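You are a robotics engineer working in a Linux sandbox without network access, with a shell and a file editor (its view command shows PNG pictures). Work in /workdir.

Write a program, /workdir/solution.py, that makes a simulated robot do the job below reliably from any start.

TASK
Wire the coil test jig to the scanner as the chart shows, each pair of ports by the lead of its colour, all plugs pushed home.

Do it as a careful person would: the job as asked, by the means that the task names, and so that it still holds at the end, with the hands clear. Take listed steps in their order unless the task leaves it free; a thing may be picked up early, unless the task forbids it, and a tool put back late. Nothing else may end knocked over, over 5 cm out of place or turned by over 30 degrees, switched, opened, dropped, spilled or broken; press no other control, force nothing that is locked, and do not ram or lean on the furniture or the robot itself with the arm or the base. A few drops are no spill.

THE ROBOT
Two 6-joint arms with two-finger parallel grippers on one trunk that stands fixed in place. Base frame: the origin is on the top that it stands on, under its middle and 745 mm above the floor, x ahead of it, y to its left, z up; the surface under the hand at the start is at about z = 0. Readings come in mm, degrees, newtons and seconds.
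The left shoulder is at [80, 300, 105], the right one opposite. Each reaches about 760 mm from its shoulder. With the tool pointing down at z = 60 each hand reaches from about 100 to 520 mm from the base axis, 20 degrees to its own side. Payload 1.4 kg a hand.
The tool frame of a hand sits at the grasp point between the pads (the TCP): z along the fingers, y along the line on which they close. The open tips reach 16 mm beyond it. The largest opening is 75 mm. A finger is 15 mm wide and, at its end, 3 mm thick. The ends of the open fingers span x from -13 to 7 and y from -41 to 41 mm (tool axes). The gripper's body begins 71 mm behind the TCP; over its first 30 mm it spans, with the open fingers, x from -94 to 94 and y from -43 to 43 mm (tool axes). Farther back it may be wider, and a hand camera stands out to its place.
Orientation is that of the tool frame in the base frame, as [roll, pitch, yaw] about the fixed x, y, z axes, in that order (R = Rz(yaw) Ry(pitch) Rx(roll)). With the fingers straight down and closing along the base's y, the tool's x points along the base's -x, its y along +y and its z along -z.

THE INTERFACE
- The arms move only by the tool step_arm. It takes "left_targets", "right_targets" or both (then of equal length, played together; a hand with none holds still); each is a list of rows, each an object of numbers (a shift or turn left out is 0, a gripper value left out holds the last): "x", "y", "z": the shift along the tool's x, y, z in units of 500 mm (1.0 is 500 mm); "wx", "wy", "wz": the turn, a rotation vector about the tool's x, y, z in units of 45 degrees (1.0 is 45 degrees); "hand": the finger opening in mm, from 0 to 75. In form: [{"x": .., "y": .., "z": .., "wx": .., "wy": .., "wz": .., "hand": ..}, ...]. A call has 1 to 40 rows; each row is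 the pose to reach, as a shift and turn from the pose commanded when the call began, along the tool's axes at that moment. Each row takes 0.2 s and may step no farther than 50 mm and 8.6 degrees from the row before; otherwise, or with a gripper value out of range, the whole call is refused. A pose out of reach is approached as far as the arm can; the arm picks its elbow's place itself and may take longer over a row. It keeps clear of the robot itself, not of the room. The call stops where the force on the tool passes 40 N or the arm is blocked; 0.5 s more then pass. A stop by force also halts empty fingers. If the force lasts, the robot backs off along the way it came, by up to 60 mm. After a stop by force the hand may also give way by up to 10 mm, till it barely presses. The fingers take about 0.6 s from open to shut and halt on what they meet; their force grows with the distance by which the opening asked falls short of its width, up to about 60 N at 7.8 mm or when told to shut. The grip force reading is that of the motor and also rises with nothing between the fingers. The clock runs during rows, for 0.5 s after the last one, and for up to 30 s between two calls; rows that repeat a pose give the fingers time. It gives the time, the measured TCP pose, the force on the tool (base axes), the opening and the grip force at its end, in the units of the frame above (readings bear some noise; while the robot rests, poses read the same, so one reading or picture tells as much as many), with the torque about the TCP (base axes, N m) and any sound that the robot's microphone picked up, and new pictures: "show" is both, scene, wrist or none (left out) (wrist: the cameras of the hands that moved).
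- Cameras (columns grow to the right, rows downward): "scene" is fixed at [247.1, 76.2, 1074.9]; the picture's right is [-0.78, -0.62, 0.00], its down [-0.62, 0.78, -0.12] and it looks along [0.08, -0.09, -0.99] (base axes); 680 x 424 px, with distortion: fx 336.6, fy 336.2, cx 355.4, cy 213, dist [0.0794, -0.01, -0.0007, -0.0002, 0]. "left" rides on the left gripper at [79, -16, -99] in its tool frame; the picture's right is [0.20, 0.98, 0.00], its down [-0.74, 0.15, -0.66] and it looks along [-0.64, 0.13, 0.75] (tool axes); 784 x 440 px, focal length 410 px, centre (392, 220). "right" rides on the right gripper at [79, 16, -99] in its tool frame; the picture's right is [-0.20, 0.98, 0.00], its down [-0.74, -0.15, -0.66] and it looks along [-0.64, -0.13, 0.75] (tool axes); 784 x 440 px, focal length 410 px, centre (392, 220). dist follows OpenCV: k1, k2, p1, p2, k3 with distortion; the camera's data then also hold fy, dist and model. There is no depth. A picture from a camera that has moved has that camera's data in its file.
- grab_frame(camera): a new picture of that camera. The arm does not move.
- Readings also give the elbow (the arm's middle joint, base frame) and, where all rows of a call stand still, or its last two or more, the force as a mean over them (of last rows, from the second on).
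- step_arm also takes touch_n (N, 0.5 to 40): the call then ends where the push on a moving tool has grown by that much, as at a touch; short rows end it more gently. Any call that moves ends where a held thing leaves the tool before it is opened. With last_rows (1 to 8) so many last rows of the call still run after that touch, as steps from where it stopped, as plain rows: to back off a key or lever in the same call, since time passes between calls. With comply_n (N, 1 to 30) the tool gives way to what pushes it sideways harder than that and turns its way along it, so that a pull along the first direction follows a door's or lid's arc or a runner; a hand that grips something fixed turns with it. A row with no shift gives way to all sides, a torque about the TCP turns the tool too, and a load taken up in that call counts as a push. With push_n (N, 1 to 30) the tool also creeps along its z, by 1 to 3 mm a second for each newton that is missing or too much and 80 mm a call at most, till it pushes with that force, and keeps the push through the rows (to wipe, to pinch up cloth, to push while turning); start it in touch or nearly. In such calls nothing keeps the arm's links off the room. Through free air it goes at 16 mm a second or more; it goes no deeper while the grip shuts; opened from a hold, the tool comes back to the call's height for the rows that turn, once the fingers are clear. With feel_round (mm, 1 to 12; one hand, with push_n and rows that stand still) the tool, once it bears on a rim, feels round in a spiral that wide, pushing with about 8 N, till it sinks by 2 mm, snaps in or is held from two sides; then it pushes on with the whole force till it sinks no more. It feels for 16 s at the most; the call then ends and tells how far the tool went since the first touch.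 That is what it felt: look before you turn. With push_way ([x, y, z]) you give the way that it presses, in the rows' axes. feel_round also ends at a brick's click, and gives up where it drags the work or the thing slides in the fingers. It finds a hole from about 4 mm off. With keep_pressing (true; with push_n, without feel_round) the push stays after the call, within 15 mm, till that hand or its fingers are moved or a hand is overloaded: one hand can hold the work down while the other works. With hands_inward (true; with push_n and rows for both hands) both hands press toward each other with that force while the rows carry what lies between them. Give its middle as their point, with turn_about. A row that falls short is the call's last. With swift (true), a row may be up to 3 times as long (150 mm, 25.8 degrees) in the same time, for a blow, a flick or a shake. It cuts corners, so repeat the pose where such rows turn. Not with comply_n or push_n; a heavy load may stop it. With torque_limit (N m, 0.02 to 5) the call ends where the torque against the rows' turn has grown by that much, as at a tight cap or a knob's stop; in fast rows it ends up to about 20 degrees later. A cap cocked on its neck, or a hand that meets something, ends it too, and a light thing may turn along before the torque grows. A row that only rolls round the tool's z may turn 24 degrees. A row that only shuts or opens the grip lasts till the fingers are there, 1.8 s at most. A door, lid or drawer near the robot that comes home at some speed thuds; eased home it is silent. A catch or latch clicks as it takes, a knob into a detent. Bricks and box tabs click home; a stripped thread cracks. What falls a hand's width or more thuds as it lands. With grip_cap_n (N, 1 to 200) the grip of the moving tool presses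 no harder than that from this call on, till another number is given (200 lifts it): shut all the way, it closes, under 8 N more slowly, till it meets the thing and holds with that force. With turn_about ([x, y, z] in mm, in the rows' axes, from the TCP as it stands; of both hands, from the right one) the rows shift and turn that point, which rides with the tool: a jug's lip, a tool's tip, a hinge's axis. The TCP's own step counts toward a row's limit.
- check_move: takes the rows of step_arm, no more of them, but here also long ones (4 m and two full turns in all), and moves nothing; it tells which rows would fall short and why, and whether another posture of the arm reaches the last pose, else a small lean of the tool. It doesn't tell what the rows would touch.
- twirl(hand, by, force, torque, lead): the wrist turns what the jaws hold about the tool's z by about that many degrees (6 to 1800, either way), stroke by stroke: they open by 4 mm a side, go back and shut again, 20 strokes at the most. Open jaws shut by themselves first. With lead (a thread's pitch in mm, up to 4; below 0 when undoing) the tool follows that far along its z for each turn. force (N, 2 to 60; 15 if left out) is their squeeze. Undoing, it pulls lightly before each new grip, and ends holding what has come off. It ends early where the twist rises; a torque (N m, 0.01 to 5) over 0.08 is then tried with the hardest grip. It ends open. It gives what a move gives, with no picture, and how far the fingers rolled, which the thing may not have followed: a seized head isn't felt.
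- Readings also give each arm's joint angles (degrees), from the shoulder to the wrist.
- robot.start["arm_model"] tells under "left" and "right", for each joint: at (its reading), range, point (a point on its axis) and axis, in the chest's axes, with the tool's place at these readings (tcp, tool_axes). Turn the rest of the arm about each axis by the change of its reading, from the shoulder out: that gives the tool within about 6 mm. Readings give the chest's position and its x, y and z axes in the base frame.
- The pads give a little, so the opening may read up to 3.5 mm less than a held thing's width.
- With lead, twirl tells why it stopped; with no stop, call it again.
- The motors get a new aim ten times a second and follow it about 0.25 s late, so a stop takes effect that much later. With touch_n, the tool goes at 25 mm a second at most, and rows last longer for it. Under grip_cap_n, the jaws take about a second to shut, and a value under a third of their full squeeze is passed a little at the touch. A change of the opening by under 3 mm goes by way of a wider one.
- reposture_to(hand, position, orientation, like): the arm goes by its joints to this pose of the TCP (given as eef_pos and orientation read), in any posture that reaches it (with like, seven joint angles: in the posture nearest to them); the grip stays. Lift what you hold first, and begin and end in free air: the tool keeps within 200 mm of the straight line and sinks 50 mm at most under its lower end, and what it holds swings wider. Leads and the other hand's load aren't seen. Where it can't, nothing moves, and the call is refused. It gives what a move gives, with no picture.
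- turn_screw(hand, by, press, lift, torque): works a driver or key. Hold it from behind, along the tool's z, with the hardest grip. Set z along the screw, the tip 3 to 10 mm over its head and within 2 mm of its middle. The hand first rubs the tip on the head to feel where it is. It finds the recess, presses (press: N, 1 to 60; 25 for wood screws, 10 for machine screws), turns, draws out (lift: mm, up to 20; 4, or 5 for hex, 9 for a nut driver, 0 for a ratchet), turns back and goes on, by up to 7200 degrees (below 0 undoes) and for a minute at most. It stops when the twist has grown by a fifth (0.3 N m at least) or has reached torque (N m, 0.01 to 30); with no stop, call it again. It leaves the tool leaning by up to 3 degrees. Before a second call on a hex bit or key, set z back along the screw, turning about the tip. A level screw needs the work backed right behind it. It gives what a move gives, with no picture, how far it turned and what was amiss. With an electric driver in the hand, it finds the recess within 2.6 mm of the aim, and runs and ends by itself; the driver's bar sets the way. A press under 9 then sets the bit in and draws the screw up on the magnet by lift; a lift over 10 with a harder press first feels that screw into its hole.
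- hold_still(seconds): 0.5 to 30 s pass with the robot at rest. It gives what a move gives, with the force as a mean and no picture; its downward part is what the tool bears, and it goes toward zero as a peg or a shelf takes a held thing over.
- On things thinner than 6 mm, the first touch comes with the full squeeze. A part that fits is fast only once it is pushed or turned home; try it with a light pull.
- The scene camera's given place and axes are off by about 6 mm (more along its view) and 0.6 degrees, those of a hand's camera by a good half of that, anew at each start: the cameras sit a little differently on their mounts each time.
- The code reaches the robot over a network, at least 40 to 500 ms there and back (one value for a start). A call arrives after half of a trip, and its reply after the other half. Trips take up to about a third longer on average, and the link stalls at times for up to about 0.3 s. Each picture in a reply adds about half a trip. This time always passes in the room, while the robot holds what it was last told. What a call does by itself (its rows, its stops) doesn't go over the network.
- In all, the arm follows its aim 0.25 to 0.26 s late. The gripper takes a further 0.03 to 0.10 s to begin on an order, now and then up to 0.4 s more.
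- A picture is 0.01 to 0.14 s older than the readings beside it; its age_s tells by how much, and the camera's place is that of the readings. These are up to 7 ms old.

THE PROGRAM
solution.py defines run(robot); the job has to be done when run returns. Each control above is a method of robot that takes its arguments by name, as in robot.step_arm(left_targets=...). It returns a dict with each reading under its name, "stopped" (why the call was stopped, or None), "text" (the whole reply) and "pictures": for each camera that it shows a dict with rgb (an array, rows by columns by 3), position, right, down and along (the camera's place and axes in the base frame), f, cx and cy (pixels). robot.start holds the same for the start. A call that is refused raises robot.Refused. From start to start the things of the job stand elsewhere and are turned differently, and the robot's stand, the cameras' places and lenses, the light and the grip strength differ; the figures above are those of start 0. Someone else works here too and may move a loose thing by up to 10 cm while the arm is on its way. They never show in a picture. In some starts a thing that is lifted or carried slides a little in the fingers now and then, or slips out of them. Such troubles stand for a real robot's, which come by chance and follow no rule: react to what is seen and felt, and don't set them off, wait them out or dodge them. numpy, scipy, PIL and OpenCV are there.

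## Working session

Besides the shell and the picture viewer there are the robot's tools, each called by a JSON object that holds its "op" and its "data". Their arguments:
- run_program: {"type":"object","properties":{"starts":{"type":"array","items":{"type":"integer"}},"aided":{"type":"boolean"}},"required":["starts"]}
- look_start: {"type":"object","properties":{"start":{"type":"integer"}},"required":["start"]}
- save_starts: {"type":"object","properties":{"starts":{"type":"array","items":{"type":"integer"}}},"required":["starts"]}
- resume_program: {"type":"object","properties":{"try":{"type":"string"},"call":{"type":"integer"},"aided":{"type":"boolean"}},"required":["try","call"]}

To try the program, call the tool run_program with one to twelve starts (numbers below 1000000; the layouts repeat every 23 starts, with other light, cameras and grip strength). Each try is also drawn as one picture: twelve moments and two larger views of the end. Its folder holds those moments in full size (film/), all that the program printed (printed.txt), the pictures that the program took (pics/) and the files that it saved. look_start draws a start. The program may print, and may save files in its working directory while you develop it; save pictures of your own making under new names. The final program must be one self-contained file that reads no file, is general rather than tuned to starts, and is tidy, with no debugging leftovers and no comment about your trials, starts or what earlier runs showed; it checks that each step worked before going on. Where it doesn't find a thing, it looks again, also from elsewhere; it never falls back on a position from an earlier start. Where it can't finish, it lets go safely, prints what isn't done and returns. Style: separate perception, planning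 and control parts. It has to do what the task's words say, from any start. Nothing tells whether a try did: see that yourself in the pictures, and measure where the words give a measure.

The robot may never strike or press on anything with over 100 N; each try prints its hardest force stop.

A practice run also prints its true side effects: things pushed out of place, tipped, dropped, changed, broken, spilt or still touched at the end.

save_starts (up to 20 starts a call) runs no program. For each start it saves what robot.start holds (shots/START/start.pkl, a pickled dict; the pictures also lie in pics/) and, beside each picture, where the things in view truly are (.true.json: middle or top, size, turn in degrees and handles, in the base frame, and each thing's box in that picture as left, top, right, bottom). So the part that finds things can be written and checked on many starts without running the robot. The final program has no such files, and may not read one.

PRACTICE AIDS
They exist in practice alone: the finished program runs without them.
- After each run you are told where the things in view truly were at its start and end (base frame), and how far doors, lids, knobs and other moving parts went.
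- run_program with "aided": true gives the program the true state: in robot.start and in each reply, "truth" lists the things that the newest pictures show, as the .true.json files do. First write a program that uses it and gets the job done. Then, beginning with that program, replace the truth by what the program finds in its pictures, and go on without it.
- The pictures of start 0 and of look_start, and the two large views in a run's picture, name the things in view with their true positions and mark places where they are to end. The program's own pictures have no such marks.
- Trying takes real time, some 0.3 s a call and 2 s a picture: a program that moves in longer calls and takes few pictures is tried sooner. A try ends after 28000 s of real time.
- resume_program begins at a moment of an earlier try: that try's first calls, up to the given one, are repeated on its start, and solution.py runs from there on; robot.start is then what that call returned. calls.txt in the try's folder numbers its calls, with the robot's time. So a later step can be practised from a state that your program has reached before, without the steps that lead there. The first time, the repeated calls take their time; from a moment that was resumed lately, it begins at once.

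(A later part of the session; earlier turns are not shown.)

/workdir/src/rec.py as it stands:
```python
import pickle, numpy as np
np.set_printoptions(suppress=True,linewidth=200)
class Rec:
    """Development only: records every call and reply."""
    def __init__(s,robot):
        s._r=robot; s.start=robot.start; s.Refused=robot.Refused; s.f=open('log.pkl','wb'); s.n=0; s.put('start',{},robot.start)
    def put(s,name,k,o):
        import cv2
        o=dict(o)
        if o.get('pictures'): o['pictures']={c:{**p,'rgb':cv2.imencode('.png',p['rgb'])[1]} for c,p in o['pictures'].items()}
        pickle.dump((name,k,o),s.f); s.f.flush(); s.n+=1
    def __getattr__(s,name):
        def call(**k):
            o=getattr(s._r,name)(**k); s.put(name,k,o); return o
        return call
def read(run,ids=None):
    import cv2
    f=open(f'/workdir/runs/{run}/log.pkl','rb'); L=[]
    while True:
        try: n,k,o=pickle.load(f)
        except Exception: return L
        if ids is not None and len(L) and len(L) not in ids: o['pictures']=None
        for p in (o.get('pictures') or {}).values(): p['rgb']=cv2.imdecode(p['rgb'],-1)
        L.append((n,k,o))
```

```bash
cd /workdir; cat p/h_skills.py
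```

```text
from g_control import *


# ---------------------------------------------------------------------------------------------
# Control: what one arm does with a plug
# ---------------------------------------------------------------------------------------------

CARRYING_LEG = 75.0
BARREL_WIDTHS, CABLE_WIDTHS = (9.5, 12.5), (0.3, 5.8)
"""What the opening reads on them. On a cable at the very tips it may read even less."""
PIN_LENGTH = PIN_END - BARREL_HALF
PIN_TIP = np.array([PIN_END, 0.0, 0.0])


class Hand:
    """One arm with its camera. held is the pose, in the tool frame, of the plug that it holds, and gripped
    what that was at first. origin is where the tool took the plug, as long as no other hand has the lead."""

    def __init__(self, arm, scene):
        self.arm, self.scene, self.planner = arm, scene, Planner(arm, scene)
        self.partner = self.held = self.gripped = self.colour = self.origin = self.width = None
        self.suspected = set()
        self.away = Pose((275, 365 * SIDE[arm.hand], 155), tool_axes(-20 * SIDE[arm.hand], 5))

    def say(self, *a): print(f"{self.arm.clock:7.1f} #{self.arm.robot.n - 1} {self.arm.hand[0]}", *[np.round(x, 1) if isinstance(x, (np.ndarray, float)) else x for x in a], flush=True) #dev

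    def make_way(self, goal):
        """Gets out of the way if the other hand is to come near."""
        if self.held is None and np.linalg.norm(self.arm.tool.p - goal.p) < 340 and np.linalg.norm(self.arm.tool.p - self.away.p) > 40:
            self.arm.travel(self.planner.route(self.planner.lowered(self.away)))

    def go(self, goal, opening=None, look=False):
        """Goes to a pose by a clear way; a trailing lead is drawn in short legs, so that a snag is felt in time."""
        leg = CARRYING_LEG if self.held and self.origin else np.inf
        self.partner.make_way(goal)
        try:
            self.arm.travel(self.planner.route(goal, self.held), opening, look, leg)
        except FellShort:
            self.partner.make_way(self.partner.arm.tool)
            self.arm.travel(self.planner.route(goal, self.held), opening, look, leg)

    def slide(self, goal, look=False, free=True, leg=np.inf):
        way = self.planner.line(self.arm.q, goal)
        if way is None:
            raise Trouble("a straight move is out of reach")
        self.arm.travel(way, look=look, leg=leg) if free else self.arm.creep(way, look)

    def servo(self, point, goal, free=True, look=True, **weights):
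        """A short move that brings a point of the tool to where it is at a goal pose."""
        if np.linalg.norm(goal(point) - self.arm.tool(point)) > 22:
            self.slide(goal, look, free)
        else:
            (self.arm.follow if free else self.arm.creep)([self.arm.correction(point, goal, **weights)], look=look)

    def rise(self, by, look=False):
        """Lifts the hand by a shift, or by as much of it as the arm can."""
        ways = (self.planner.line(self.arm.q, self.arm.tool.shifted(share * np.asarray(by))) for share in (1, 0.6, 0.3))
        self.arm.follow(next(filter(None, ways), [self.arm.q]), look=look)

    def inspect(self, colour, plug):
        """The exact poses of a loose plug and of any other of its colour, with their scores, from a look steeply down on it."""
        pose = self.planner.look_pose(plug.p, plug.heading)
        if pose is None:
            return [(plug, CLEAR_SIGHT)]
        self.go(pose, 40, look=True)
        view = self.arm.view()
        found = self.scene.plugs_in(view, colour, self.scene.enter(view))
        self.say("inspect", [(p.p.round(0).tolist(), round(p.heading), round(float(s), 2)) for p, s in found]) #dev
        return found

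    def come_round(self, step):
        """Lowers the open fingers round a plug under the camera's watch; gives its pose as last seen."""
        plug, grip, leeway = step.taken, step.grip, np.array([3.5 if step.box else 6, step.opening / 2 - 7.5])
        self.go((plug @ grip).shifted(UP * 25), step.opening, look=True)
        reach, down, heights = 8, False, [np.inf]
        for tries in range(9):
            view = self.arm.view()
            seen, share = track_plug(view, colour_masks(view)[self.colour], plug, reach)
            moved = plug.inv()(seen.p) #dev
            if share > (0.7 if reach == 4 and np.linalg.norm(seen.p - plug.p) > 7 else 0.3):
                plug, reach = Pose.level(*seen.p, seen.heading), 4
            elif reach > 4:
                raise Trouble("the plug is not under the fingers")
            along, across, height = plug.inv()(self.arm.tool(TOE)) - grip(TOE)
            self.say("track", moved, "share", round(share, 2), "miss", np.array([along, across, height])) #dev
            in_line = np.all(np.abs([along, across]) < leeway + np.array([0.4, 0.15]) * max(tries - 3, 0))
            landed = down and heights[-1] - height < 1
            if in_line and height < (8.5 if landed else 3.2 if tries < 3 else 5.5):
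                return plug
            heights.append(height)
            down = height < 15 and (in_line or height > 6) and abs(across) < leeway[1] + 0.5
            self.servo(TOE, (plug @ grip).shifted(UP * (0.5 if down else 11)), free=not down)
        raise Trouble("the fingers do not get round the plug")

    def close_on(self, least, most):
        """Shuts the fingers, with their tips bearing lightly on the table, on a thing of a width between two bounds."""
        lower = self.arm.correction(TOE, self.arm.tool.shifted(-UP * 6)) - self.arm.q
        self.arm.grip(0, bias=0.25 * lower + 0.6 * (self.arm.lead(lower) - self.arm.lead(0 * lower)))
        self.say("gripped", self.arm.opening) #dev
        self.width = self.arm.opening
        if not least < self.width < most:
            self.let_go()
            raise Trouble("the fingers did not close on the one thing alone")

    def check_alone(self, view):
        """Makes sure that no other cable is caught in the fingers. One that only seems to be is doubted just once."""
        if fingers_fouled(view, colour_masks(view), self.colour) and self.colour not in self.suspected:
            self.suspected.add(self.colour)
            raise Trouble("another cable is caught in the fingers")

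    def note_grip(self, seen, grip, creep):
        """Notes how a plug sits that was seen at a pose in the tool frame: the fingers centre it, and it creeps back a little."""
        pitch = turn_vector(grip.R @ seen.R)[1]
        self.held = self.gripped = Pose(seen.p * [1, 0, 1], grip.R.T @ turn([0, pitch, 0])) @ Pose((-creep, 0, 0))

    def pick(self, step):
        """Takes a plug by its barrel and lifts it, out from under any cable that lies over its pin."""
        self.colour = step.colour
        plug = self.come_round(step)
        seen = self.arm.tool.inv() @ plug
        self.close_on(*BARREL_WIDTHS)
        self.note_grip(seen, step.grip, 1.5)
        self.origin = self.arm.tool
        back = self.arm.tool.shifted(plug.R @ [-30, 0, 8])
        if self.scene.cables.cover(plug(PIN_ROOM)[None], but=self.colour)[0] > 0.08 and self.planner.fits(back, 4.0):
            self.say("draw back") #dev
            self.slide(back)
        self.rise(UP * 35, look=True)
        view = self.arm.view()
        self.check_hold(view)
        self.check_alone(view)

    def hoist(self, step, place):
        """Lifts a lead by the plug in the fingers until it hangs free, and takes it above a place."""
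        up, across = self.planner.hoist(step.taken([-110, 0, 0]), place, self.held)
        self.partner.make_way(self.arm.tool)
        self.partner.make_way(Pose([*place[:2], 150]))
        self.arm.travel(up, leg=2 * CARRYING_LEG)
        self.check_hold()
        self.say("hoisted", self.arm.tool.p, self.arm.force) #dev
        self.arm.travel(resampled([self.arm.q] + across, 21))
        self.check_hold()

    def hang(self, step):
        """Hangs a lead up for the other hand; gives where its lower plug should be."""
        side = SIDE[self.arm.hand]
        self.hoist(step, HANG_PLACE * [1, side])
        place = self.arm.tool(self.held([CONE_END, 0, 0])) - UP * (CABLE_LENGTH - CONE_END)
        return Pose(place, turn(UP * HANG_FACING * side) @ turn([0, 90, 0]))

    def lay_out(self, step):
        """Lifts a lead and lays it out from a step's touchdown to its stage."""
        self.hoist(step, step.touchdown)
        self.partner.make_way(step.stage)
        self.arm.travel(resampled(self.planner.lowering(step.touchdown, step.stage), 26))
        self.check_hold()
        self.lay(step.stage @ self.held.inv())

    def pull(self, step):
        """Takes a piece of cable and draws it along, low over the table."""
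        self.colour = step.colour
        self.go((step.taken @ step.grip).shifted(UP * 25), step.opening, look=True)
        view = self.arm.view()
        in_sight = sample(view.unhidden(self.scene.boxes()), view.pixels(step.taken(CABLE_LINE))).mean() > 0.4
        piece = track_cable(view, colour_masks(view)[self.colour], step.taken) if in_sight else step.taken
        if piece is None:
            raise Trouble("the cable is not under the fingers")
        self.say("cable off by", step.taken.inv()(piece.p)[1]) #dev
        tool = piece @ step.grip
        self.servo(TOE, tool.shifted(UP * 10), look=False)
        self.slide(tool.shifted(-UP * 4), free=False)
        self.close_on(-np.inf, CABLE_WIDTHS[1])
        try:
            self.rise(UP * PULL_HEIGHT, look=True)
            self.check_alone(self.arm.view())
            self.slide(tool.shifted(step.pull + UP * PULL_HEIGHT), leg=40)
        finally:
            self.say("pulled, opening", self.arm.opening) #dev
            self.let_go(step.opening)
        if self.width < CABLE_WIDTHS[0]:
            raise Trouble("the fingers may have missed the cable")

    def check_hold(self, view=None):
        """Makes sure that the plug is still held; notes how it sits if a view shows that well, as it does not for the black one."""
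        if self.arm.opening < 0.6 * self.width:
            self.held = None
            raise Trouble("the plug slipped out of the fingers")
        if view and self.colour in HUES:
            mask = colour_masks(view)[self.colour]
            held, share = max((held_plug(view, mask, guess) for guess in (self.held, self.gripped)), key=lambda fit: fit[1])
            self.say("  held", (self.held.inv() @ held)(PIN_TIP) - PIN_TIP, turn_vector(self.held.R.T @ held.R), "share", round(share, 2), "w", self.arm.opening) #dev
            if share > 0.33:
                self.held = held

    def let_go(self, opening=GRIP_OPENING):
        self.held = None
        self.arm.grip(opening)
        self.rise(UP * 30)

    def lay(self, tool, run=110):
        """Lays the held plug on the table, with the tool at a pose. It is drawn there lengthwise,
        by up to a run, so that its cable does not swing it round."""
        starts = [tool @ self.held @ Pose((-run * share, 0, 20)) @ self.held.inv() for share in (1, 0.75, 0.5, 0.25, 0)]
        try:
            self.go(next((pose for pose in starts if self.planner.fits(pose, 10.0)), starts[-1]))
        except FellShort:
            self.go(starts[-1])
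        self.check_hold()
        if run:
            self.slide(tool.shifted(UP * 15))
        self.slide(tool.shifted(UP * 1.5), free=False)
        self.let_go(30)

    def resting_places(self):
        """Poses of the tool at which the held plug may be laid down: where it came from, and clear places near by."""
        plug = self.arm.tool @ self.held
        poses, costs = stages(self.scene, self.colour, plug)
        order = np.argsort(costs + [max(np.linalg.norm(pose.p[:2] - plug.p[:2]) - 90, 0) / 15 for pose in poses])
        clear = (poses[k] @ USUAL_GRIP for k in order[:300] if self.planner.fits(poses[k] @ USUAL_GRIP, 12.0))
        return [self.origin] * bool(self.origin) + list(itertools.islice(clear, 2))

    def put_back(self):
        """Lays down what the hand holds, or failing that lets go of it as low over the table as it can; ends clear of the table."""
        for place in self.resting_places() if self.held else ():
            if self.held:
                with contextlib.suppress(Trouble):
                    self.arm.wait(0.5)
                    self.check_hold()
                    self.lay(place, 0)
        if self.held:
            lows = (self.arm.tool.shifted(UP * (height - self.arm.tool(TOE)[2])) for height in (8, 25, 45))
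            with contextlib.suppress(Trouble):
                self.slide(next((low for low in lows if self.planner.clearance(low, self.held) > 4), self.arm.tool), free=False)
        if self.held or self.arm.tool(TOE)[2] < TRAVEL_HEIGHT - 12:
            with contextlib.suppress(Trouble):
                self.let_go()


def go_together(goals):
    """Brings both hands to their poses at the same pace, as they must go when a lead hangs between them."""
    ways = {hand.arm: [hand.arm.q] + hand.planner.route(goal, hand.held) for hand, goal in goals.items()}
    count = int(1.5 * max(map(len, ways.values())))
    play({arm: arm.aims_for(resampled(way, count)) for arm, way in ways.items()}, look=True)


class Catch:
    """Takes with one hand the plug that hangs from the other one, about at a guessed pose."""

    OPENING, GRIP = 36.0, Pose.placing(TOE, (-8.5, 0, -7), USUAL_GRIP.R)

    def __init__(self, hand, guess):
        self.hand, self.arm, self.guess = hand, hand.arm, guess
        hand.colour, hand.origin = hand.partner.colour, None

    def look(self):
        view = self.arm.view()
        return view, colour_masks(view)[self.hand.colour]

    def grip_on(self, plug, offset):
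        """The tool's pose for a plug. It may lean to the side, which the fingers take out as they close."""
        return Pose(plug.p, self.guess.R) @ Pose(offset) @ self.GRIP

    def await_rest(self):
        """Watches the plug from the side until it has stopped swinging; gives its pose and the line of sight to it."""
        side = SIDE[self.arm.hand]
        self.hand.go(Pose(self.guess.p * [1, 1, 0] + [0, 110 * side, 200], tool_axes(-75 * side, 43)), 0)
        shifts, swing = patch_of(range(-100, 61, 3), range(-60, 61, 2)) @ self.guess.R.T, 0.0
        for _ in range(6):
            plugs = []
            for pause in (1.0 + min(swing / 3, 8), 0.5, 1.0):
                self.arm.wait(pause)
                view, mask = self.look()
                plug, score = search_plug(view, mask, self.guess, shifts, [4, 4, 10, 0.01, 1, 8])
                self.hand.say("hanging", self.guess.inv()(plug.p), turn_vector(self.guess.R.T @ plug.R), "score", round(float(score), 2)) #dev
                plugs += [plug] * (score > 0.45).item()
            if not plugs:
                raise Trouble("no plug is seen to hang from the lead")
            ray = unit(plugs[-1].p - view.camera.p)
            swing = max(np.linalg.norm(np.cross(a.p - b.p, ray)) for a in plugs for b in plugs) if len(plugs) == 3 else 20.0
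            if swing < 3:
                break
        return plugs[-1], ray

    def come_round(self, plug, ray):
        """Finds the plug from above, on the line of sight from the side, and brings the open fingers round it; gives its pose."""
        self.hand.go(self.hand.planner.lowered(self.grip_on(plug, (-25, 0, 50))), self.OPENING, look=True)
        shifts = np.array([ray * depth + plug.R[:, 1] * across for depth in range(-40, 41, 2) for across in range(-20, 21, 2)])
        before = plug #dev
        plug, score = search_plug(*self.look(), plug, shifts, [1, 4, 4, 0.01, 0.5, 2])
        self.hand.say("from above", before.inv()(plug.p), turn_vector(self.guess.R.T @ plug.R), "score", round(float(score), 2)) #dev
        for tries, gap in enumerate((24, 9, 0, 0, 0, 0, 0, 0) if score > 0.4 else ()):
            self.hand.servo(TOE, self.grip_on(plug, (0, 0, gap)))
            seen, fits = fit_plug(*self.look(), plug, [0.3, 4, 4, 0.01, 0.2, 0.2], (4, 2.5, 1.5, 1))
            self.hand.say("catch", plug.inv()(seen.p), "share", round(fits.mean(), 2), "miss", seen.inv()(self.arm.tool(TOE)) - self.GRIP(TOE)) #dev
            if fits.mean() > 0.3:
                plug = seen
                if np.all(np.abs(plug.inv()(self.arm.tool(TOE)) - self.GRIP(TOE)) < np.array([2.5, 6, 2]) + 0.3 * max(tries - 3, 0)):
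                    return plug
        raise Trouble("the fingers do not get round the hanging plug")

    def attempt(self):
        plug = self.come_round(*self.await_rest())
        seen = self.arm.tool.inv() @ plug
        self.arm.grip(0)
        self.hand.say("gripped", self.arm.opening) #dev
        self.hand.width = self.arm.opening
        if not BARREL_WIDTHS[0] < self.hand.width < BARREL_WIDTHS[1]:
            self.arm.grip(self.OPENING)
            raise Trouble("the fingers did not close on the hanging plug")
        self.hand.note_grip(seen, self.GRIP, 1.0)

    def run(self):
        """Ends with the plug held, or else raises Trouble with the hand out of the way."""
        for _ in range(3):
            try:
                return self.attempt()
            except Trouble as trouble:
                print(f"At the catch: {trouble}.")
                self.hand.rise(self.guess.R[:, 2] * 50)
                self.hand.partner.arm.wait(0.5)
                self.hand.partner.check_hold()
        self.hand.make_way(self.arm.tool)
        raise NotCaught("the hanging plug could not be caught")


class Aim:
    """Where a port's hole may truly be, seen from where the pictures put it, given the tries that missed it."""

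    OFFSETS = np.array(list(itertools.product(np.arange(-6, 6.1, 0.5), repeat=2)))
    CATCH = 1.7

    def __init__(self):
        self.odds = (1 + np.sum((self.OFFSETS / [1.3, 2.0]) ** 2, axis=1) / 4) ** -3

    def catches(self, offsets):
        return 1 / (1 + (np.linalg.norm(np.atleast_2d(offsets)[:, None] - self.OFFSETS, axis=2) / self.CATCH) ** 6)

    def best(self):
        return self.OFFSETS[np.argmax(self.catches(self.OFFSETS) @ self.odds)]

    def missed(self, offsets):
        self.odds *= 1 - 0.9 * self.catches(offsets).max(axis=0)


class Insertion:
    """Plugs the plug that a hand holds into its port of a box."""

    NOSE_DOWN = 1.5
    """A held plug's outline makes it seem to point lower than it does, by about this angle."""

    def __init__(self, hand, box):
        self.hand, self.arm, self.box, self.panel = hand, hand.arm, box, hand.scene.panels[box]
        self.aim, self.drift, self.face_depth = Aim(), np.zeros(2), 1.0

    @property
    def port(self):
        return self.hand.scene.home(self.hand.colour, self.box) @ Pose((BARREL_HALF, 0, 0))

    def tip(self):
        """The pin's tip: its depth in the port and its offset from the port's middle."""
        return self.port.inv()(self.arm.tool(self.hand.held(PIN_TIP)))

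    def pose(self, depth, offset=(0, 0), R=None):
        return Pose.placing(self.hand.held(PIN_TIP), self.port([depth, *offset]), self.in_line() if R is None else R)

    def in_line(self):
        """The tool's axes that put the pin as well in line with the port as the box leaves room for."""
        lean = turn_vector(self.hand.held.R.T @ PORT_GRIP.R.T) + [0, self.NOSE_DOWN, 0]
        for most in np.arange(12, -7, -1.5):
            R = self.port.R @ turn(np.clip(lean, [-4, -7, -4], [4, most, 4])) @ PORT_GRIP.R
            if self.hand.planner.clearance(self.pose(PIN_LENGTH, R=R)) > 2:
                break
        if abs(lean[1] - np.clip(lean[1], -7, most)) > 4:
            raise Trouble("the plug sits askew in the fingers")
        return R

    def face_port(self):
        """Carries the plug to where the camera shows the panel, and finds that again."""
        poses = [self.pose(-gap, (0, rise)) for gap, rise in ((95, 28), (70, 28), (45, 20), (70, 50), (32, 12))]
        for pose in [pose for pose in poses if self.hand.planner.reach(pose) is not None and self.hand.planner.clearance(pose) > 8]:
            self.hand.go(pose, look=True)
            view = self.arm.view()
            self.hand.check_hold(view)
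            before = self.panel.pose #dev
            if self.panel.locate(view, widely=True):
                self.hand.say("panel", before.inv()(self.panel.pose.p), turn_vector(before.R.T @ self.panel.pose.R)) #dev
                return
        raise Trouble(f"the {self.box} is not in sight")

    def line_up(self, gaps, offset):
        """Brings the pin's tip close before its port, by gaps that get smaller."""
        for gap in gaps:
            self.hand.servo(self.hand.held(PIN_TIP), self.pose(-gap, offset + [0, 3 * (gap > 20)]),
                            weights=np.diag([0.5, 1, 1]) @ self.port.R.T, turn_weight=1.5 if gap > 10 else 0.7)
            view = self.arm.view()
            self.hand.check_hold(view if gap > 10 else None)
            found = self.panel.locate(view, widely=gap > 10)
            if not found and gap > 20:
                raise Trouble(f"the {self.box} is not in sight")
            tip = self.tip()
            self.hand.say("line", gap, "tip", tip, "lean", turn_vector(self.arm.tool.R @ self.in_line().T), "found" if found else "NOT FOUND") #dev
            if tip[0] > -8 and np.linalg.norm(tip[1:] - offset) < 1.8:
                break

    def press(self, depth, offset, force, R, leans=()):
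        """Aims the pin at a depth and presses with a further force, by way of some leans; gives where the tip gets to."""
        def posture(at, lean=(0, 0)):
            q = self.hand.planner.reach(self.pose(at, offset, turn(self.port.R @ [0, *lean]) @ R), self.arm.q, margin=0.0)
            if q is None:
                raise Trouble("the port is out of reach")
            return q

        beyond = self.arm.lead(posture(depth + 2) - posture(depth)) + self.arm.give(self.hand.held(PIN_TIP), force * self.port.R[:, 0])
        self.arm.send([posture(depth, lean) + beyond for lean in [*leans, (0, 0)]])
        self.hand.say("  push", depth, force, len(leans), self.tip(), "F", self.arm.force, "lean", turn_vector(self.arm.tool.R @ self.in_line().T), self.arm.opening, self.arm.heard) #dev
        self.hand.check_hold()
        return self.tip()

    def enters(self, offset):
        """Feels whether the pin goes into the hole, steering it toward an offset on the way."""
        R, path = self.arm.tool.R, []
        for depth, force in ((-1.5, 0), (1, 0), (3.5, 0), (6.5, 1.5), (9.5, 3), (12, 4)):
            for _ in range(3 if depth < 2 else 1):
                path.append(self.press(depth, offset + self.drift, force, R))
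                miss = path[-1][1:] - offset
                self.drift = np.clip(self.drift - 0.6 * miss * (np.abs(miss) > 1) * (depth < 5), -6, 6)
                if np.linalg.norm(miss) < 2.2:
                    break
            if path[-1][0] > self.face_depth + 6.5:
                return True
            if depth - path[-1][0] > 7:
                break
        self.face_depth = max(min(self.face_depth, path[-1][0] - 1.5), -4)
        self.aim.missed([tip[1:] for tip in path if tip[0] > path[-1][0] - 1.5])
        return False

    def snaps_home(self):
        """Pushes a pin that has entered on, rocking it where it sticks, until it is heard to snap in."""
        start = tip = self.tip()
        R, force, stalls = self.in_line(), 4.0, 0
        self.arm.heard = ""
        while stalls < 6 and tip[0] < start[0] + 17:
            leans = [(1.5 + stalls / 2) * np.array([np.cos(a), np.sin(a)]) for a in np.radians(range(0, 361, 60))] if stalls > 1 else []
            before, tip = tip, self.press(tip[0] + 3, start[1:], force, R, leans)
            if "snap" in self.arm.heard:
                return True
            stalls += tip[0] - before[0] < 1.3
            force = min(force + (2.5 if force < 7 or tip[0] - before[0] < 1.3 else 0), 13)
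        self.aim.missed([start[1:]])
        return False

    def draw_out(self, gap):
        """Takes the pin straight back to a gap before the panel."""
        self.arm.relax()
        depth = self.tip()[0]
        if depth > -gap + 5:
            self.hand.slide(self.arm.tool.shifted(self.port.R[:, 0] * (-gap - depth)), free=False)

    def goes_home(self):
        gaps, pushes = (32, 15, 5, 5), 0
        for _ in range(12):
            offset = self.aim.best()
            self.line_up(gaps, offset)
            entered = self.enters(offset)
            if entered and self.snaps_home():
                return True
            self.hand.say("MISSED", offset, entered) #dev
            pushes += entered
            if pushes > 2:
                break
            if entered:
                self.draw_out(14)
            gaps = (13, 5, 5)
        return False

    def run(self):
        """Ends with the plug home and let go, or else raises Trouble with the plug clear of the port."""
        self.face_port()
        self.arm.heard = ""
        try:
            home = self.goes_home()
        except Trouble as trouble:
            print(f"At the port: {trouble}.")
            home = "snap" in self.arm.heard and (self.hand.held is None or self.tip()[0] > PIN_LENGTH - 8)
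        if not home:
            if self.hand.held:
                self.draw_out(25)
            else:
                self.hand.let_go()
            raise Trouble("the plug does not go home")
        self.hand.scene.seated.add((self.hand.colour, self.box))
        self.hand.held = None
        self.arm.relax()
        self.arm.grip(20)
        self.hand.rise(self.port.R @ [-10, 0, 28])
```

```bash
cd /workdir; head -c 29000 p/f_plan.py
```

```text
from e_scene import *


# ---------------------------------------------------------------------------------------------
# Planning
# ---------------------------------------------------------------------------------------------

PLUGGING_TILTS, PORT_TILT = (44.5, 42.5, 40.5), 42.0
"""With these tilts, best first, the camera clears the table at the pick and the gripper clears the boxes at the ports."""
GRIP_OPENING, WEDGE_OPENING, CABLE_OPENING = 24.0, 20.0, 19.0
TRAVEL_HEIGHT, PULL_HEIGHT = 72.0, 14.0
POLE_CLEARANCE, SHOULDER_CLEARANCE, FOREARM_RADIUS, NEAREST_REACH = 94.0, 96.0, 36.0, 212.0
HOIST_HEIGHT, HANG_PLACE, HANG_FACING = 630.0, np.array([260.0, -40.0]), -72.0
"""Where the left hand hangs a lead, and the heading from which the right hand comes to its lower plug; mirrored for the right hand."""
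LAYING_BEND = np.array([-180.0, 0.0, 0.0])
"""The place behind its upper plug from which a lead that is laid out runs straight."""


def grip_pose(tilt=PLUGGING_TILTS[0], roll=0.0, reverse=False):
    """The tool's pose in the frame of a plug that lies on the table, with the fingertips just on the table."""
    R = tool_axes(180 * reverse, tilt, roll)
    tips = finger_corners(GRIP_OPENING - 4, 1)[0] @ R.T, finger_corners(GRIP_OPENING - 4, -1)[0] @ R.T
    lowest = np.min(tips, axis=(0, 1))[2]
    middle = R @ (TOE if tilt > 25 else TOE - [5, 0, 0])
    height = max(middle[2] - lowest, 0) - BARREL_RADIUS
    along = -7.5 * (tilt in PLUGGING_TILTS)
    return Pose(np.array([along, -height * np.tan(np.radians(roll)) * (-1) ** reverse, height]) - middle, R)


def gripper_points(hand):
    """Points on the outside of the gripper and its camera, in the tool frame."""
    fingers = [finger_corners(GRIP_OPENING, side) for side in (1, -1)]
    fingers = [np.linspace(finger[:-1], finger[1:], 3, endpoint=False).reshape(-1, 3) for finger in fingers]
    body = [[47 * np.cos(a) - 45, 47 * np.sin(a), z] for a in np.radians(range(0, 360, 30)) for z in (-71, -100, -135, -180)]
    camera = list(itertools.product((74, 104), np.array([-16, 16]) - 16 * SIDE[hand], (-130, -100)))
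    return np.vstack([*fingers, body, camera])


class Planner:
    """Poses and ways for one arm that are within its reach and clear of the things round it."""

    def __init__(self, arm, scene):
        self.arm, self.scene = arm, scene
        self.points = gripper_points(arm.hand)

    def twist(self, tool):
        """The bearing of the wrist from the shoulder, and about how far the hand is turned from it."""
        bearing = heading_of(tool([-45, 0, -165]) - self.arm.model.chain.points[0])
        return bearing, wrap(heading_of(tool.R[:, 1]) - 90 - bearing)

    def reach(self, tool, seed=None, margin=3.0):
        """Joint angles for a pose of the tool, or None."""
        if seed is None:
            bearing, side = self.twist(tool)[0], SIDE[self.arm.hand]
            pitch, yaw, roll = Rotation.from_matrix(turn(-UP * bearing) @ tool.R @ tool_axes(0, 0).T).as_euler("YXZ", degrees=True)
            seed = np.array([-side * bearing, 15, 90, np.clip(75 + pitch, -60, 80), 90 + side * yaw, np.clip(side * roll, -100, 100)])
        q = self.arm.model.joints(tool, seed)
        if self.arm.model.chain.margin(q) < margin:
            return None
        elbow, wrist = self.arm.model.chain.frames(q)[2][2:4]
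        off_pole = np.linalg.norm(np.linspace(elbow, wrist, 12)[:, :2], axis=1).min() - POLE_CLEARANCE
        off_wall = self.scene.sides()[1] - max(elbow[1], wrist[1]) - FOREARM_RADIUS
        return q if min(off_pole, off_wall) > 2 * margin else None

    def clearance(self, tool, held=None):
        """The least distance of the gripper, and of a plug in it, from boxes, seated plugs, the robot and the room."""
        points = tool(self.points if held is None else np.vstack([self.points, held([[PIN_END, 0, 0], [0, 0, 0]])]))
        x, y, z = points.T
        right, left = self.scene.sides()
        gaps = [np.hypot(x, y) - np.where(z < 90, 50, 35), np.hypot(x - 60, np.abs(y) - 300) - 60 + np.maximum(z - 150, 0),
                np.linalg.norm(np.c_[x, np.abs(y), z] - np.abs(self.arm.model.chain.points[1]), axis=1) - SHOULDER_CLEARANCE,
                left + 10 - y, np.maximum(y - right + 10, z - 130)]
        for panel in self.scene.panels.values():
            low, high = panel.pose.inv()(panel.corners())[[0, -1]]
            beyond = np.abs(panel.pose.inv()(points) - (low + high) / 2) - (high - low) / 2
            gaps.append(np.linalg.norm(np.maximum(beyond, 0), axis=1) + np.minimum(beyond.max(axis=1), 0))
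        for end in self.scene.seated:
            local = self.scene.home(*end).inv()(points)
            local[:, 0] -= np.clip(local[:, 0], CONE_END - 10, BARREL_HALF)
            gaps.append(np.linalg.norm(local, axis=1) - BARREL_RADIUS)
        gaps.append(290 + SIDE[self.arm.hand] * y)
        return np.min(gaps)

    def fits(self, tool, clear, margin=3.0):
        """Whether the tool can come down to a pose from above, that far clear of things and of the joints' limits."""
        poses = [tool.shifted(UP * height) for height in (0, 20, 40)]
        if min(self.clearance(pose) for pose in poses) < clear:
            return False
        q = self.reach(tool, margin=margin)
        return q is not None and self.reach(poses[-1], q) is not None

    def line(self, q, goal, length=12.0):
        """Joint angles along a straight line from a posture to a pose of the tool, or None."""
        way = [q]
        for pose in self.arm.model.tool(q).steps_to(goal, length, 5.0):
            way.append(self.reach(pose, way[-1], margin=1.5))
            if way[-1] is None:
                return None
        return way[1:]

    def raised(self, q):
        """The way straight up from a posture to the height at which the hand travels."""
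        tool = self.arm.model.tool(q)
        rise = TRAVEL_HEIGHT - tool(self.points)[:, 2].min()
        for share, back in ((1, 0), (1, 20), (0.7, 0), (0.7, 30), (0.4, 0)) if rise > 3 else ():
            goal = tool.shifted(UP * rise * share - back * unit(tool.R[:, 2] * [1, 1, 0] + 1e-6))
            way = self.line(q, goal, 25.0)
            if way and self.clearance(goal) > min(self.clearance(tool), 10) - 3:
                return way
        return []

    def paced(self, corners):
        """A way through postures, the first left out, in steps as long as a row may be, but shorter at its ends."""
        tools = [self.arm.model.tool(q) for q in corners]
        sizes = [max(np.linalg.norm(b.p - a.p) / 38, np.linalg.norm(turn_vector(a.R.T @ b.R)) / 7.4, 1e-6) for a, b in zip(tools, tools[1:])]
        marks = np.cumsum([0, *np.maximum(sizes, np.abs(np.diff(corners, axis=0)).max(axis=1) / 8)])
        stops = [*np.linspace(0.5, marks[-1] - 0.4, int(marks[-1] + 1.1)), marks[-1]] if marks[-1] > 1 else [marks[-1]]
        return list(np.transpose([np.interp(stops, marks, angles) for angles in np.transpose(corners)]))

    def route(self, goal, held=None):
        """Joint angles along a way to a pose: up, across and down."""
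        end = self.reach(goal, margin=1.5)
        if end is None:
            raise Trouble("a pose is out of reach")
        up, down = [self.arm.q] + self.raised(self.arm.q), self.raised(end)[::-1] + [end]
        ends = [self.arm.model.tool(q) for q in (up[-1], down[0])]
        floor = min(TRAVEL_HEIGHT, *(tool(self.points)[:, 2].min() for tool in ends)) - 10
        needed = min(15, *(self.clearance(tool, held) - 2 for tool in ends))
        ways = []
        for dx, dz in ((0, 0), (0, 25), (-40, 15), (40, 15), (-80, 25), (80, 25), (0, 60), (-60, 60), (-130, 40), (130, 40)):
            between = [up[-1] + share * (down[0] - up[-1]) for share in (0.15, 0.5, 0.85)]
            between = [self.reach(self.arm.model.tool(q).shifted([dx, 0, dz]), q, margin=1.5) for q in between]
            if all(q is not None for q in between):
                way = self.paced([up[-1], *between, down[0]])
                tools = [self.arm.model.tool(q) for q in way]
                spare = min(min(self.clearance(tool, held) - needed, tool(self.points)[:, 2].min() - floor) for tool in tools)
                ways.append((spare, way))
                if spare >= 0:
                    break
        spare, way = max(ways, key=lambda item: item[0], default=(-np.inf, None))
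        if spare < -10:
            raise Trouble("there is no clear way")
        return up[1:] + way + down[1:]

    def off_shoulder(self, point):
        """A point, moved out from the arm's upright axis as far as it takes to keep the wrist from crossing that axis."""
        outward = (point - self.arm.model.chain.points[0]) * [1, 1, 0]
        return point + outward * max(NEAREST_REACH / np.linalg.norm(outward) - 1, 0)

    def aloft(self, x, y, z):
        """A pose that faces away from the shoulder and turns a plug's pin up as it gets higher."""
        bearing = heading_of([x, y, z] - self.arm.model.chain.points[0])
        return Pose(self.off_shoulder(np.array([x, y, z])), tool_axes(bearing, np.interp(z, (150, 300, 500, HOIST_HEIGHT), (44, 58, 97, 128))))

    def postures(self, poses):
        corners = [self.reach(pose, margin=1.5) for pose in poses]
        return None if any(q is None for q in corners) else corners

    def hoist(self, over, place, held):
        """Joint angles along a way up above a point, and on from there, with the lead hanging, to above a place."""
        side = SIDE[self.arm.hand]
        y, heights = np.clip(side * over[1], -60, 260), (200, 300, 400, 480, 560, HOIST_HEIGHT)
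        for nearest in (180, 220, 260):
            foot = np.array([np.clip(over[0], nearest, 350), side * y])
            top = np.array([min(foot[0], 300), side * min(y, 220)])
            poses = [self.aloft(*point, z) for point, z in zip(np.linspace(foot, top, len(heights)), heights)]
            corners = self.postures(poses + [self.aloft(*point, HOIST_HEIGHT) for point in np.linspace(top, place[:2], 4)[1:]])
            if corners:
                return self.route(poses[0], held) + self.paced(corners[:len(heights)]), corners[len(heights):]
        raise Trouble("the lead cannot be hoisted")

    def lowering(self, touchdown, stage):
        """Joint angles along a way down from above a place, which lays a hanging lead out toward a stage; or None."""
        heights = (550, 470, 390, 310, 230)
        poses = [self.aloft(*point[:2], z) for point, z in zip(np.linspace(touchdown, stage(LAYING_BEND), len(heights)), heights)]
        return self.postures([self.aloft(*touchdown[:2], HOIST_HEIGHT)] + poses) if min(map(self.clearance, poses)) > 15 else None

    def lowered(self, tool):
        """A high pose, lowered as far as it takes to bring it within reach."""
        return next((lower for lower in (tool.shifted(-UP * by) for by in range(0, 50, 6)) if self.reach(lower) is not None), tool)

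    def look_pose(self, point, heading):
        """A pose from which the camera looks steeply down on a point, facing a heading if it can."""
        for spot, swing in itertools.product((point, self.off_shoulder(point)), (0, -25, 25, -50, 50, -80, 80, -120, 120, 180)):
            for tilt, back, height in ((10, 30, 88), (22, 50, 88), (22, 85, 100)):
                R = tool_axes(heading + swing, tilt)
                tool = Pose(spot * [1, 1, 0] + turn(UP * (heading + swing)) @ [-back, 0, height], R)
                if self.clearance(tool) > 18 and self.reach(tool) is not None:
                    return tool
        return None

    def can_insert(self, colour, box):
        tool = self.scene.home(colour, box) @ Pose((12, 0, 0)) @ PORT_GRIP
        return self.reach(tool, margin=4.0) is not None and self.reach(tool.shifted(UP * 35)) is not None


FINGER_ROOM = patch_of(np.arange(-13, 2, 2), [-15, -13, -11, 11, 13, 15])
WEDGE_ROOMS = patch_of(np.arange(-13, 2, 2), [-9, -7]), patch_of(np.arange(-13, 2, 2), [11, 14, 17, 20])
BARREL_TOP = patch_of(np.arange(-16, 17, 2), [-3, 0, 3])
PIN_ROOM = patch_of(np.arange(16, 37, 2), [-3, 0, 3])
STAGE_ROOM = patch_of(np.arange(-30, 31, 4), np.arange(-20, 21, 4))
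PICK_ROOM = patch_of(np.arange(-110, 31, 20), [0])
CABLE_LINE = patch_of(np.arange(-10, 11, 2), [0])
CABLE_ROOM = patch_of(np.arange(-10, 11, 2), [-14, -11, -8, -6, 6, 8, 11, 14])
USUAL_GRIP, PORT_GRIP = grip_pose(), grip_pose(PORT_TILT)
BARREL_GRIPS = [grip_pose(tilt, roll, reverse) for roll in (0, 18, -18) for reverse in (False, True) for tilt in (PLUGGING_TILTS[0], 20, 0)]
CABLE_GRIPS = [grip_pose(tilt, 0, reverse).shifted(UP * (BARREL_RADIUS - CABLE_RADIUS)) for tilt in (0, 20, 38) for reverse in (False, True)]


class Step(collections.namedtuple("Step", "hand colour taken grip opening box stage touchdown pull", defaults=(None,) * 4)):
    """What to do with a loose plug: plug it into a box, lay it at a stage, which is a better place, or pull it
    along by its cable. With a touchdown, the whole lead is lifted and laid out from there to the stage.
    Taken is the pose of the plug or of the piece of cable, and grip the tool's pose on that."""

    @property
    def purpose(self):
        if self.box:
            return "to plug it in"
        if self.stage:
            return "to lay a plug down better" if self.touchdown is None else "to put it aside"
        return "to draw a plug out"


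def finger_place(scene, colour, plug):
    """Where the fingers meet the least at a plug: how covered that place is, its shift from the usual one and the opening.
    If something lies close on one side, the finger there goes down along the barrel and wedges in between."""
    cover, options = scene.cables.cover, []
    for slide in (0, -2, 2):
        place = plug @ Pose((slide, 0, 0))
        options.append((cover(place(FINGER_ROOM)[None])[0] + 0.03 * abs(slide), [slide, 0, 0], GRIP_OPENING))
        for side in (1, -1):
            tight, wide = (place(room * [1, side, 1])[None] for room in WEDGE_ROOMS)
            covered = 0.5 * cover(tight, but=colour)[0] + 0.6 * cover(wide)[0]
            options.append((covered + 0.17 + 0.03 * abs(slide), [slide, 4.5 * side, 0], WEDGE_OPENING))
    return min(options, key=lambda option: option[0])


def crowding(scene, colour, plug):
    """How much other things lie over and beside a plug; from 1 on, the fingers cannot take it alone."""
    return max(scene.cables.cover(plug(BARREL_TOP)[None], but=colour)[0] / 0.07, finger_place(scene, colour, plug)[0] / 0.3)


def stages(scene, colour, plug):
    """Places to lay a plug down, each with a cost that is low where the table is clear and the way is short."""
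    poses = [Pose.level(x, y, BARREL_RADIUS, heading) for x in range(200, 361, 20) for y in range(-300, 301, 20)
             for heading in (0, -15, 15, -30, 30, -50, 50, -75, 75, -100, 100)]
    poses = [pose for pose in poses if scene.tether(colour, pose([CONE_END - 30, 0, 0])) < CABLE_LENGTH - 130]
    places = np.array([pose(STAGE_ROOM) for pose in poses])
    costs = 10 * scene.cables.cover(places, but=colour) + 3 * scene.cables.cover(places)
    costs += 2 * np.any([scene.in_bight(other, places) for other, _ in scene.seated if other != colour] + [places[..., 2] < 0], axis=(0, 2))
    return poses, costs + [np.linalg.norm(pose.p - plug.p) / 1000 + abs(wrap(pose.heading - plug.heading)) / 150 for pose in poses]


def parking_stages(scene, colour, planner):
    """Places clear of the other leads' bights to which an arm can draw a plug from a bend, away from the other arm's foot."""
    def suits(pose):
        bend = pose(LAYING_BEND)
        rearmost = min(pose.p, bend, key=lambda point: point[0])
        off_foot = SIDE[planner.arm.hand] * rearmost[1] > -150 or bend[0] > 190
        return off_foot and bend[0] > 100 and abs(bend[1]) < 390 and abs(planner.twist(pose @ USUAL_GRIP)[1]) < 80

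    grid = itertools.product(range(130, 341, 15), range(-300, 301, 20), [BARREL_RADIUS], range(-120, 121, 15))
    poses = list(filter(suits, itertools.starmap(Pose.level, grid)))
    shut_in = scene.in_other_bights(colour, np.array([pose(PICK_ROOM) for pose in poses])).any(axis=1)
    return list(itertools.compress(poses, ~shut_in))


def parking_places(scene, colour, planner):
    """Ways for an arm to lay a lead out clear of the bights of the others, best first: stages, each with a touchdown."""
    poses = parking_stages(scene, colour, planner)
    spots = patch_of((130, 160, 190, 220, 260, 300), range(-360, 361, 40))
    spots = spots[~scene.in_other_bights(colour, spots + [30, 0, 0])]
    spots = np.array([spot for spot in spots if planner.reach(planner.aloft(*spot[:2], 470)) is not None])
    ends, bends = (np.array([pose(point) for pose in poses])[:, None] for point in ([0, 0, 0], LAYING_BEND))
    lengths = np.linalg.norm(bends - spots, axis=2)
    dragged = spots + 90 * (bends - spots) / (lengths[..., None] + 1e-6)
    nearness = lambda point, room: np.maximum(room - gap_to_line(point, spots, bends), 0)
    costs = np.abs(260 - lengths) / 400 + 0.4 * scene.in_other_bights(colour, dragged + [30, 0, 0])
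    costs += nearness(ends, 50) / 15 + np.maximum(160 - ends[..., 0], 0) / 100
    costs += nearness(planner.arm.model.chain.points[0], NEAREST_REACH - 15) / 10 + nearness(np.zeros(2), 125) / 5
    for plug in (plug.p for other, found in scene.loose.items() for plug, _ in found if other != colour):
        costs += np.maximum(nearness(plug, 40), 40 - gap_to_line(plug, bends, ends)) / 100
    totals = costs.min(axis=1) + 20 * scene.cables.cover(np.array([pose(STAGE_ROOM) for pose in poses]), but=colour)
    return [(poses[k], spots[costs[k].argmin()]) for k in np.argsort(totals)]


def pulls(scene, colour, plug, piece, length):
    """Shifts of a piece of cable, at a length behind its plug, that draw the plug out backward to a clear place; each with a cost."""
    options, places = [], []
    for swing, distance in itertools.product((0, -25, 25, -50, 50, -80, 80), (60, 90, 120, 150)):
        shift = turn(UP * (heading_of(piece.p - plug.p) + swing)) @ [distance, 0, 0]
        end = piece.p + shift
        behind = plug.p - end
        rest = Pose.level(*end + unit(behind) * min(length, np.linalg.norm(behind)), heading_of(behind))
        if scene.tether(colour, end) < max(CABLE_LENGTH - length - 50, scene.tether(colour, piece.p)):
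            x, y, _ = rest.p
            astray = max(x - 370, 170 - x, abs(y) - 330, 0) / 30 + max(abs(rest.heading) - 100, 0) / 150
            options.append((shift, astray + max(70 - np.linalg.norm(rest.p - plug.p), 0) / 20 + abs(swing) / 120 + distance / 400))
            places.append(rest(STAGE_ROOM))
    covers = scene.cables.cover(np.array(places), but=colour) if places else []
    return [(shift, cost + 10 * cover) for (shift, cost), cover in zip(options, covers)]


class Strategy:
    """Chooses the next step, and learns from the steps that did not work."""

    def __init__(self, planners, scene):
        self.planners, self.scene = planners, scene
        self.failed, self.steps, self.uncaught, self.to_park = [], [], [], []

    def failures_at(self, colour, plug):
        return [step for step, place in self.failed if step.colour == colour and np.linalg.norm(place - plug.p) < 30]

    def just_laid(self, colour, plug):
        """Whether the last step has laid this plug down to be picked up again."""
        laid = [step.stage for step in self.steps[-1:] if step.colour == colour and step.stage and step.touchdown is None]
        return any(np.linalg.norm(stage.p - plug.p) < 60 for stage in laid)

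    def detours(self, colour):
        """The steps that have been spent on a lead since it was last lifted whole or taken to a port."""
        own = (step for step in self.steps[::-1] if step.colour == colour)
        return list(itertools.takewhile(lambda step: not step.box and step.touchdown is None, own))

    def parkings(self, colour):
        return sum(step.colour == colour and step.touchdown is not None for step in self.steps)

    def may_park(self, colour):
        """Whether a lead may be put aside, as it may not once it is begun or after that was tried a few times."""
        return len(self.scene.open_ends(colour)) == 2 and self.parkings(colour) < 3 and len(self.detours(colour)) < 5

    def in_way_of(self, colour):
        """The leads to be put aside before a lead is plugged in, since it would cover their plugs or shut them in.
        For one that has been put aside before, it is enough that one plug stays free."""
        def in_way(other):
            within = [self.scene.in_bight(colour, plug(PICK_ROOM)).any() for plug, _ in self.scene.loose[other]]
            return any(within) and (all(within) or not self.parkings(other))

        others = [other for other in self.scene.wiring if other != colour and self.may_park(other)]
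        return list(filter(in_way, others)) if len(self.scene.open_ends(colour)) == 2 else []

    def reluctance(self, colour):
        """What speaks against dealing with a lead now: others that lie over it and failures with it. One that is begun goes first."""
        cables = self.scene.cables
        buried = sum(cables.crossings(colour, cables.trace(colour, plug, 240)) for plug, _ in self.scene.loose[colour])
        setbacks = sum(step.colour == colour for step, _ in self.failed) / 3 + max(len(self.detours(colour)) - 3, 0)
        prepared = bool(self.detours(colour)) and self.steps[-1].colour == colour
        self.buried[colour[:3]] = int(buried) #dev
        return 0.35 * min(buried, 4) + setbacks - prepared - 6 * (len(self.scene.open_ends(colour)) == 1)

    def effort(self, colour, plug, score):
        """How hard a plug is to take."""
        crowd = crowding(self.scene, colour, plug)
        awkward = 0 if self.direct(colour, plug, self.inserters(colour)) else 0.5 if self.holds(colour, plug, BARREL_GRIPS, GRIP_OPENING) else 1.3
        return (0.5 * min(crowd, 1) + 0.5 * (crowd > 1) + awkward + plug.p[0] / 500
                + len(self.failures_at(colour, plug)) / 2 - 3 * self.just_laid(colour, plug) + 4 * max(0.7 - score, 0))

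    def by_effort(self, colour, found, expected):
        """Plugs of a lead that a close look has found, the easiest first; the one that was expected counts for a little more."""
        return [plug for plug, _ in sorted(found, key=lambda item: self.effort(colour, *item) + np.linalg.norm(item[0].p - expected.p) / 200)]

    def ranked_plugs(self):
        """The loose plugs, best first. Those in the way of the lead that is best plugged in next go ahead, to be put aside."""
        self.buried = {} #dev
        reluctance = {colour: self.reluctance(colour) for colour, found in self.scene.loose.items() if found}
        plugs = [(self.effort(colour, *item) + reluctance[colour], colour, item[0]) for colour in reluctance for item in self.scene.loose[colour]]
        in_way = {colour: self.in_way_of(colour) for colour in reluctance}
        plugs.sort(key=lambda item: item[0] + 3 * len(in_way[item[1]]) - 3 * any(item[1] in others for others in in_way.values()))
        self.to_park = in_way[plugs[0][1]] if plugs else []
        self.rank = [[c[:3] for c in self.to_park], self.buried, [(c[:3], int(p.p[0]), len(self.in_way_of(c)), round(float(k), 1)) for k, c, p in plugs[:6]]] #dev
        ahead = sorted((item for item in plugs if item[1] in self.to_park), key=lambda item: item[0])
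        return [item[1:] for item in ahead + [item for item in plugs if item[1] not in self.to_park]]

    def hands_for(self, plug):
        return sorted(HANDS, key=lambda hand: SIDE[hand] * (plug.heading - plug.p[1] / 4))

    def two_handed(self, colour):
        """Whether both plugs of a lead are to be held at once, so that it neither trails nor twists."""
        return len(self.scene.open_ends(colour)) == 2 and self.uncaught.count(colour) < 2

    def inserters(self, colour):
        """Which hand may put a plug of a lead into which box: pairs within reach, but for those that keep failing."""
        if self.two_handed(colour):
            return [(hand, self.scene.box_beside(hand)) for hand in HANDS]
        pairs = [(hand, box) for hand in HANDS for box in self.scene.open_ends(colour) if self.planners[hand].can_insert(colour, box)]
        counts = [sum((step.hand, step.box, step.colour) == (hand, box, colour) for step, _ in self.failed) for hand, box in pairs]
        return [pair for pair, count in zip(pairs, counts) if count <= min(counts) + 1]

    def direct(self, colour, plug, inserters):
        """A step in which one arm picks a plug up and plugs it in, or None."""
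        _, shift, opening = finger_place(self.scene, colour, plug)
        for tilt, hand, (inserter, box) in itertools.product(PLUGGING_TILTS, self.hands_for(plug), inserters):
            grip = grip_pose(tilt).shifted(shift)
            if hand == inserter and self.planners[hand].fits(plug @ grip, 4.0):
                return Step(hand, colour, plug, grip, opening, box=box)
        return None

    def holds(self, colour, taken, grips, opening):
        """Up to three steps, as yet without an aim, in which a hand takes a thing with one of some grips."""
        steps = (Step(hand, colour, taken, grip, opening) for grip in grips for hand in self.hands_for(taken))
        return list(itertools.islice((step for step in steps if self.planners[step.hand].fits(taken @ step.grip, 4.0)), 3))

    def move(self, colour, plug, inserters):
        """A step that lays a plug where it can be picked up for a port, or else for a further move; or None."""
        _, shift, opening = finger_place(self.scene, colour, plug)
        steps = self.holds(colour, plug, [grip.shifted(shift) for grip in BARREL_GRIPS], opening)
        poses, costs = stages(self.scene, colour, plug)
        spare = lambda planner, tool: 115 - abs(planner.twist(tool)[1])
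        for takers in [self.planners[hand] for hand in dict(inserters)], self.planners.values():
            for step in steps if takers else ():
                giver = self.planners[step.hand]
                giving = np.array([spare(giver, pose @ step.grip) for pose in poses])
                taking = np.array([max(spare(taker, pose @ USUAL_GRIP) for taker in takers) for pose in poses])
                order = np.argsort(costs + np.maximum(70 - taking, 0) / 25)
                for stage in [poses[k] for k in order if giving[k] > 0 and taking[k] > 10][:150]:
                    if giver.fits(stage @ step.grip, 15.0) and any(taker.fits(stage @ USUAL_GRIP, 15.0, 7.0) for taker in takers):
                        return step._replace(stage=stage)
        return None

    def parking(self, step):
        """A step that lifts a lead and lays it out where no other one will cover it, or None."""
        planner = self.planners[step.hand]
        for stage, touchdown in parking_places(self.scene, step.colour, planner)[:300]:
            if planner.fits(stage @ step.grip, 15.0, 7.0) and planner.lowering(touchdown, stage):
                return step._replace(box=None, stage=stage, touchdown=touchdown)
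        return None

    def by_barrel(self, colour, plug):
        inserters = self.inserters(colour)
        step = self.direct(colour, plug, inserters)
        if step and colour in self.to_park:
            return self.parking(step) or step
        return step or self.move(colour, plug, inserters)

    def by_cable(self, colour, plug):
        """A step that draws a plug out by a clear piece of its cable, or None."""
        cables, options = self.scene.cables, []
        tried = [step.taken.p for step in self.failures_at(colour, plug) if step.pull is not None]
        for count, piece in list(enumerate(cables.trace(colour, plug, 240)))[3:-2:2]:
            length = count * cables.STEP - CONE_END
            flaws = (7 * cables.cover(piece(CABLE_ROOM)[None])[0] - 3 * cables.values(cables.layers[colour], piece(CABLE_LINE)).mean()
                     + length / 120 + sum(np.linalg.norm(piece.p - place) < 20 for place in tried))
            options += [(flaws + cost, piece, shift) for shift, cost in pulls(self.scene, colour, plug, piece, length)]
        holds = {}
        for _, piece, shift in sorted(options, key=lambda option: option[0])[:200]:
            if piece not in holds:
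                holds[piece] = self.holds(colour, piece, CABLE_GRIPS, CABLE_OPENING)
            for step in holds[piece]:
                if all(self.planners[step.hand].fits((piece @ step.grip).shifted(shift * share + UP * PULL_HEIGHT), 8.0) for share in (1, 0.5)):
                    return step._replace(pull=shift)
        return None

    def plan(self, colour, plug):
        """The step for a loose plug, or None. One that is hemmed in is drawn out; failures count against their way."""
        lessons = sum(0.7 if step.pull is None else -0.7 for step in self.failures_at(colour, plug))
        lessons -= 0.3 * sum(step.pull is not None for step in self.detours(colour))
        first, second = (self.by_cable, self.by_barrel) if crowding(self.scene, colour, plug) + lessons > 1 else (self
```

```bash
cd /workdir; cat tools.py; cat runs/028_start31/calls.txt | head -30; wc -l runs/028_start31/calls.txt; ls runs/028_start31/pics | wc -l
```

```text
import pickle, json, numpy as np, cv2
def load(s): return pickle.load(open(f'/workdir/shots/{s}/start.pkl','rb'))
def truth(s): return json.load(open(f'/workdir/shots/{s}/pics/000_scene.true.json'))['things']
def save(name,rgb): cv2.imwrite(f'/workdir/v/{name}.png',np.ascontiguousarray(rgb[...,::-1]))
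def grid(ims,n):
    h=max(i.shape[0] for i in ims); w=max(i.shape[1] for i in ims)
    rows=(len(ims)+n-1)//n
    out=np.zeros((rows*h,n*w,3),np.uint8)
    for k,i in enumerate(ims):
        out[k//n*h:k//n*h+i.shape[0],k%n*w:k%n*w+i.shape[1]]=i
    return out
def pic(run,n,c):
    im=cv2.imread(f'/workdir/runs/{run}/pics/{n:03d}_{c}.png')[...,::-1]
    return im if c=='scene' else im[::-1,::-1]
def zoom(im,x0,y0,x1,y1,k): return cv2.resize(np.ascontiguousarray(im[y0:y1,x0:x1]),None,fx=k,fy=k,interpolation=cv2.INTER_CUBIC)
def gam(im,g=0.6): return (255*(im/255.)**g).astype(np.uint8)
import sys; sys.path.insert(0,'/workdir/src')
from rec import read
def sheet(run,ids=None,cams=('left','right'),k=1,crop=None,n=3,name='a'):
    L=read(run,ids); ims=[]
    for i,(nm,kw,o) in enumerate(L):
        if ids is not None and i not in ids: continue
        for c,p in (o.get('pictures') or {}).items():
            if c in cams and (i or ids):
                im=p['rgb'] if c=='scene' else p['rgb'][::-1,::-1]
                if crop: im=im[crop[1]:crop[3],crop[0]:crop[2]]
                im=cv2.resize(np.ascontiguousarray(im),None,fx=k,fy=k,interpolation=cv2.INTER_AREA if k<1 else cv2.INTER_CUBIC); cv2.putText(im,f'{i}{c[0]}',(5,20),0,.7,(255,0,255),2); ims.append(im)
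    save(name,grid(ims,n))
1 0.8 s reposture_to
2 1.6 s reposture_to
3 5.7 s step_arm
4 8.9 s step_arm
5 12.3 s step_arm
6 14.8 s step_arm
7 17.0 s step_arm
8 20.1 s step_arm
9 24.3 s step_arm
10 27.1 s step_arm
11 30.6 s step_arm
12 47.2 s step_arm
13 48.5 s step_arm
14 55.6 s step_arm
15 57.8 s step_arm
16 62.8 s step_arm
17 66.2 s step_arm
18 67.7 s step_arm
19 69.6 s step_arm
20 71.2 s step_arm
21 73.0 s step_arm
22 76.6 s step_arm
23 79.7 s step_arm
24 82.5 s step_arm
25 83.7 s step_arm
26 85.3 s step_arm
27 87.4 s step_arm
28 92.8 s step_arm
29 99.3 s step_arm
30 100.5 s step_arm
1816 runs/028_start31/calls.txt
1794
```

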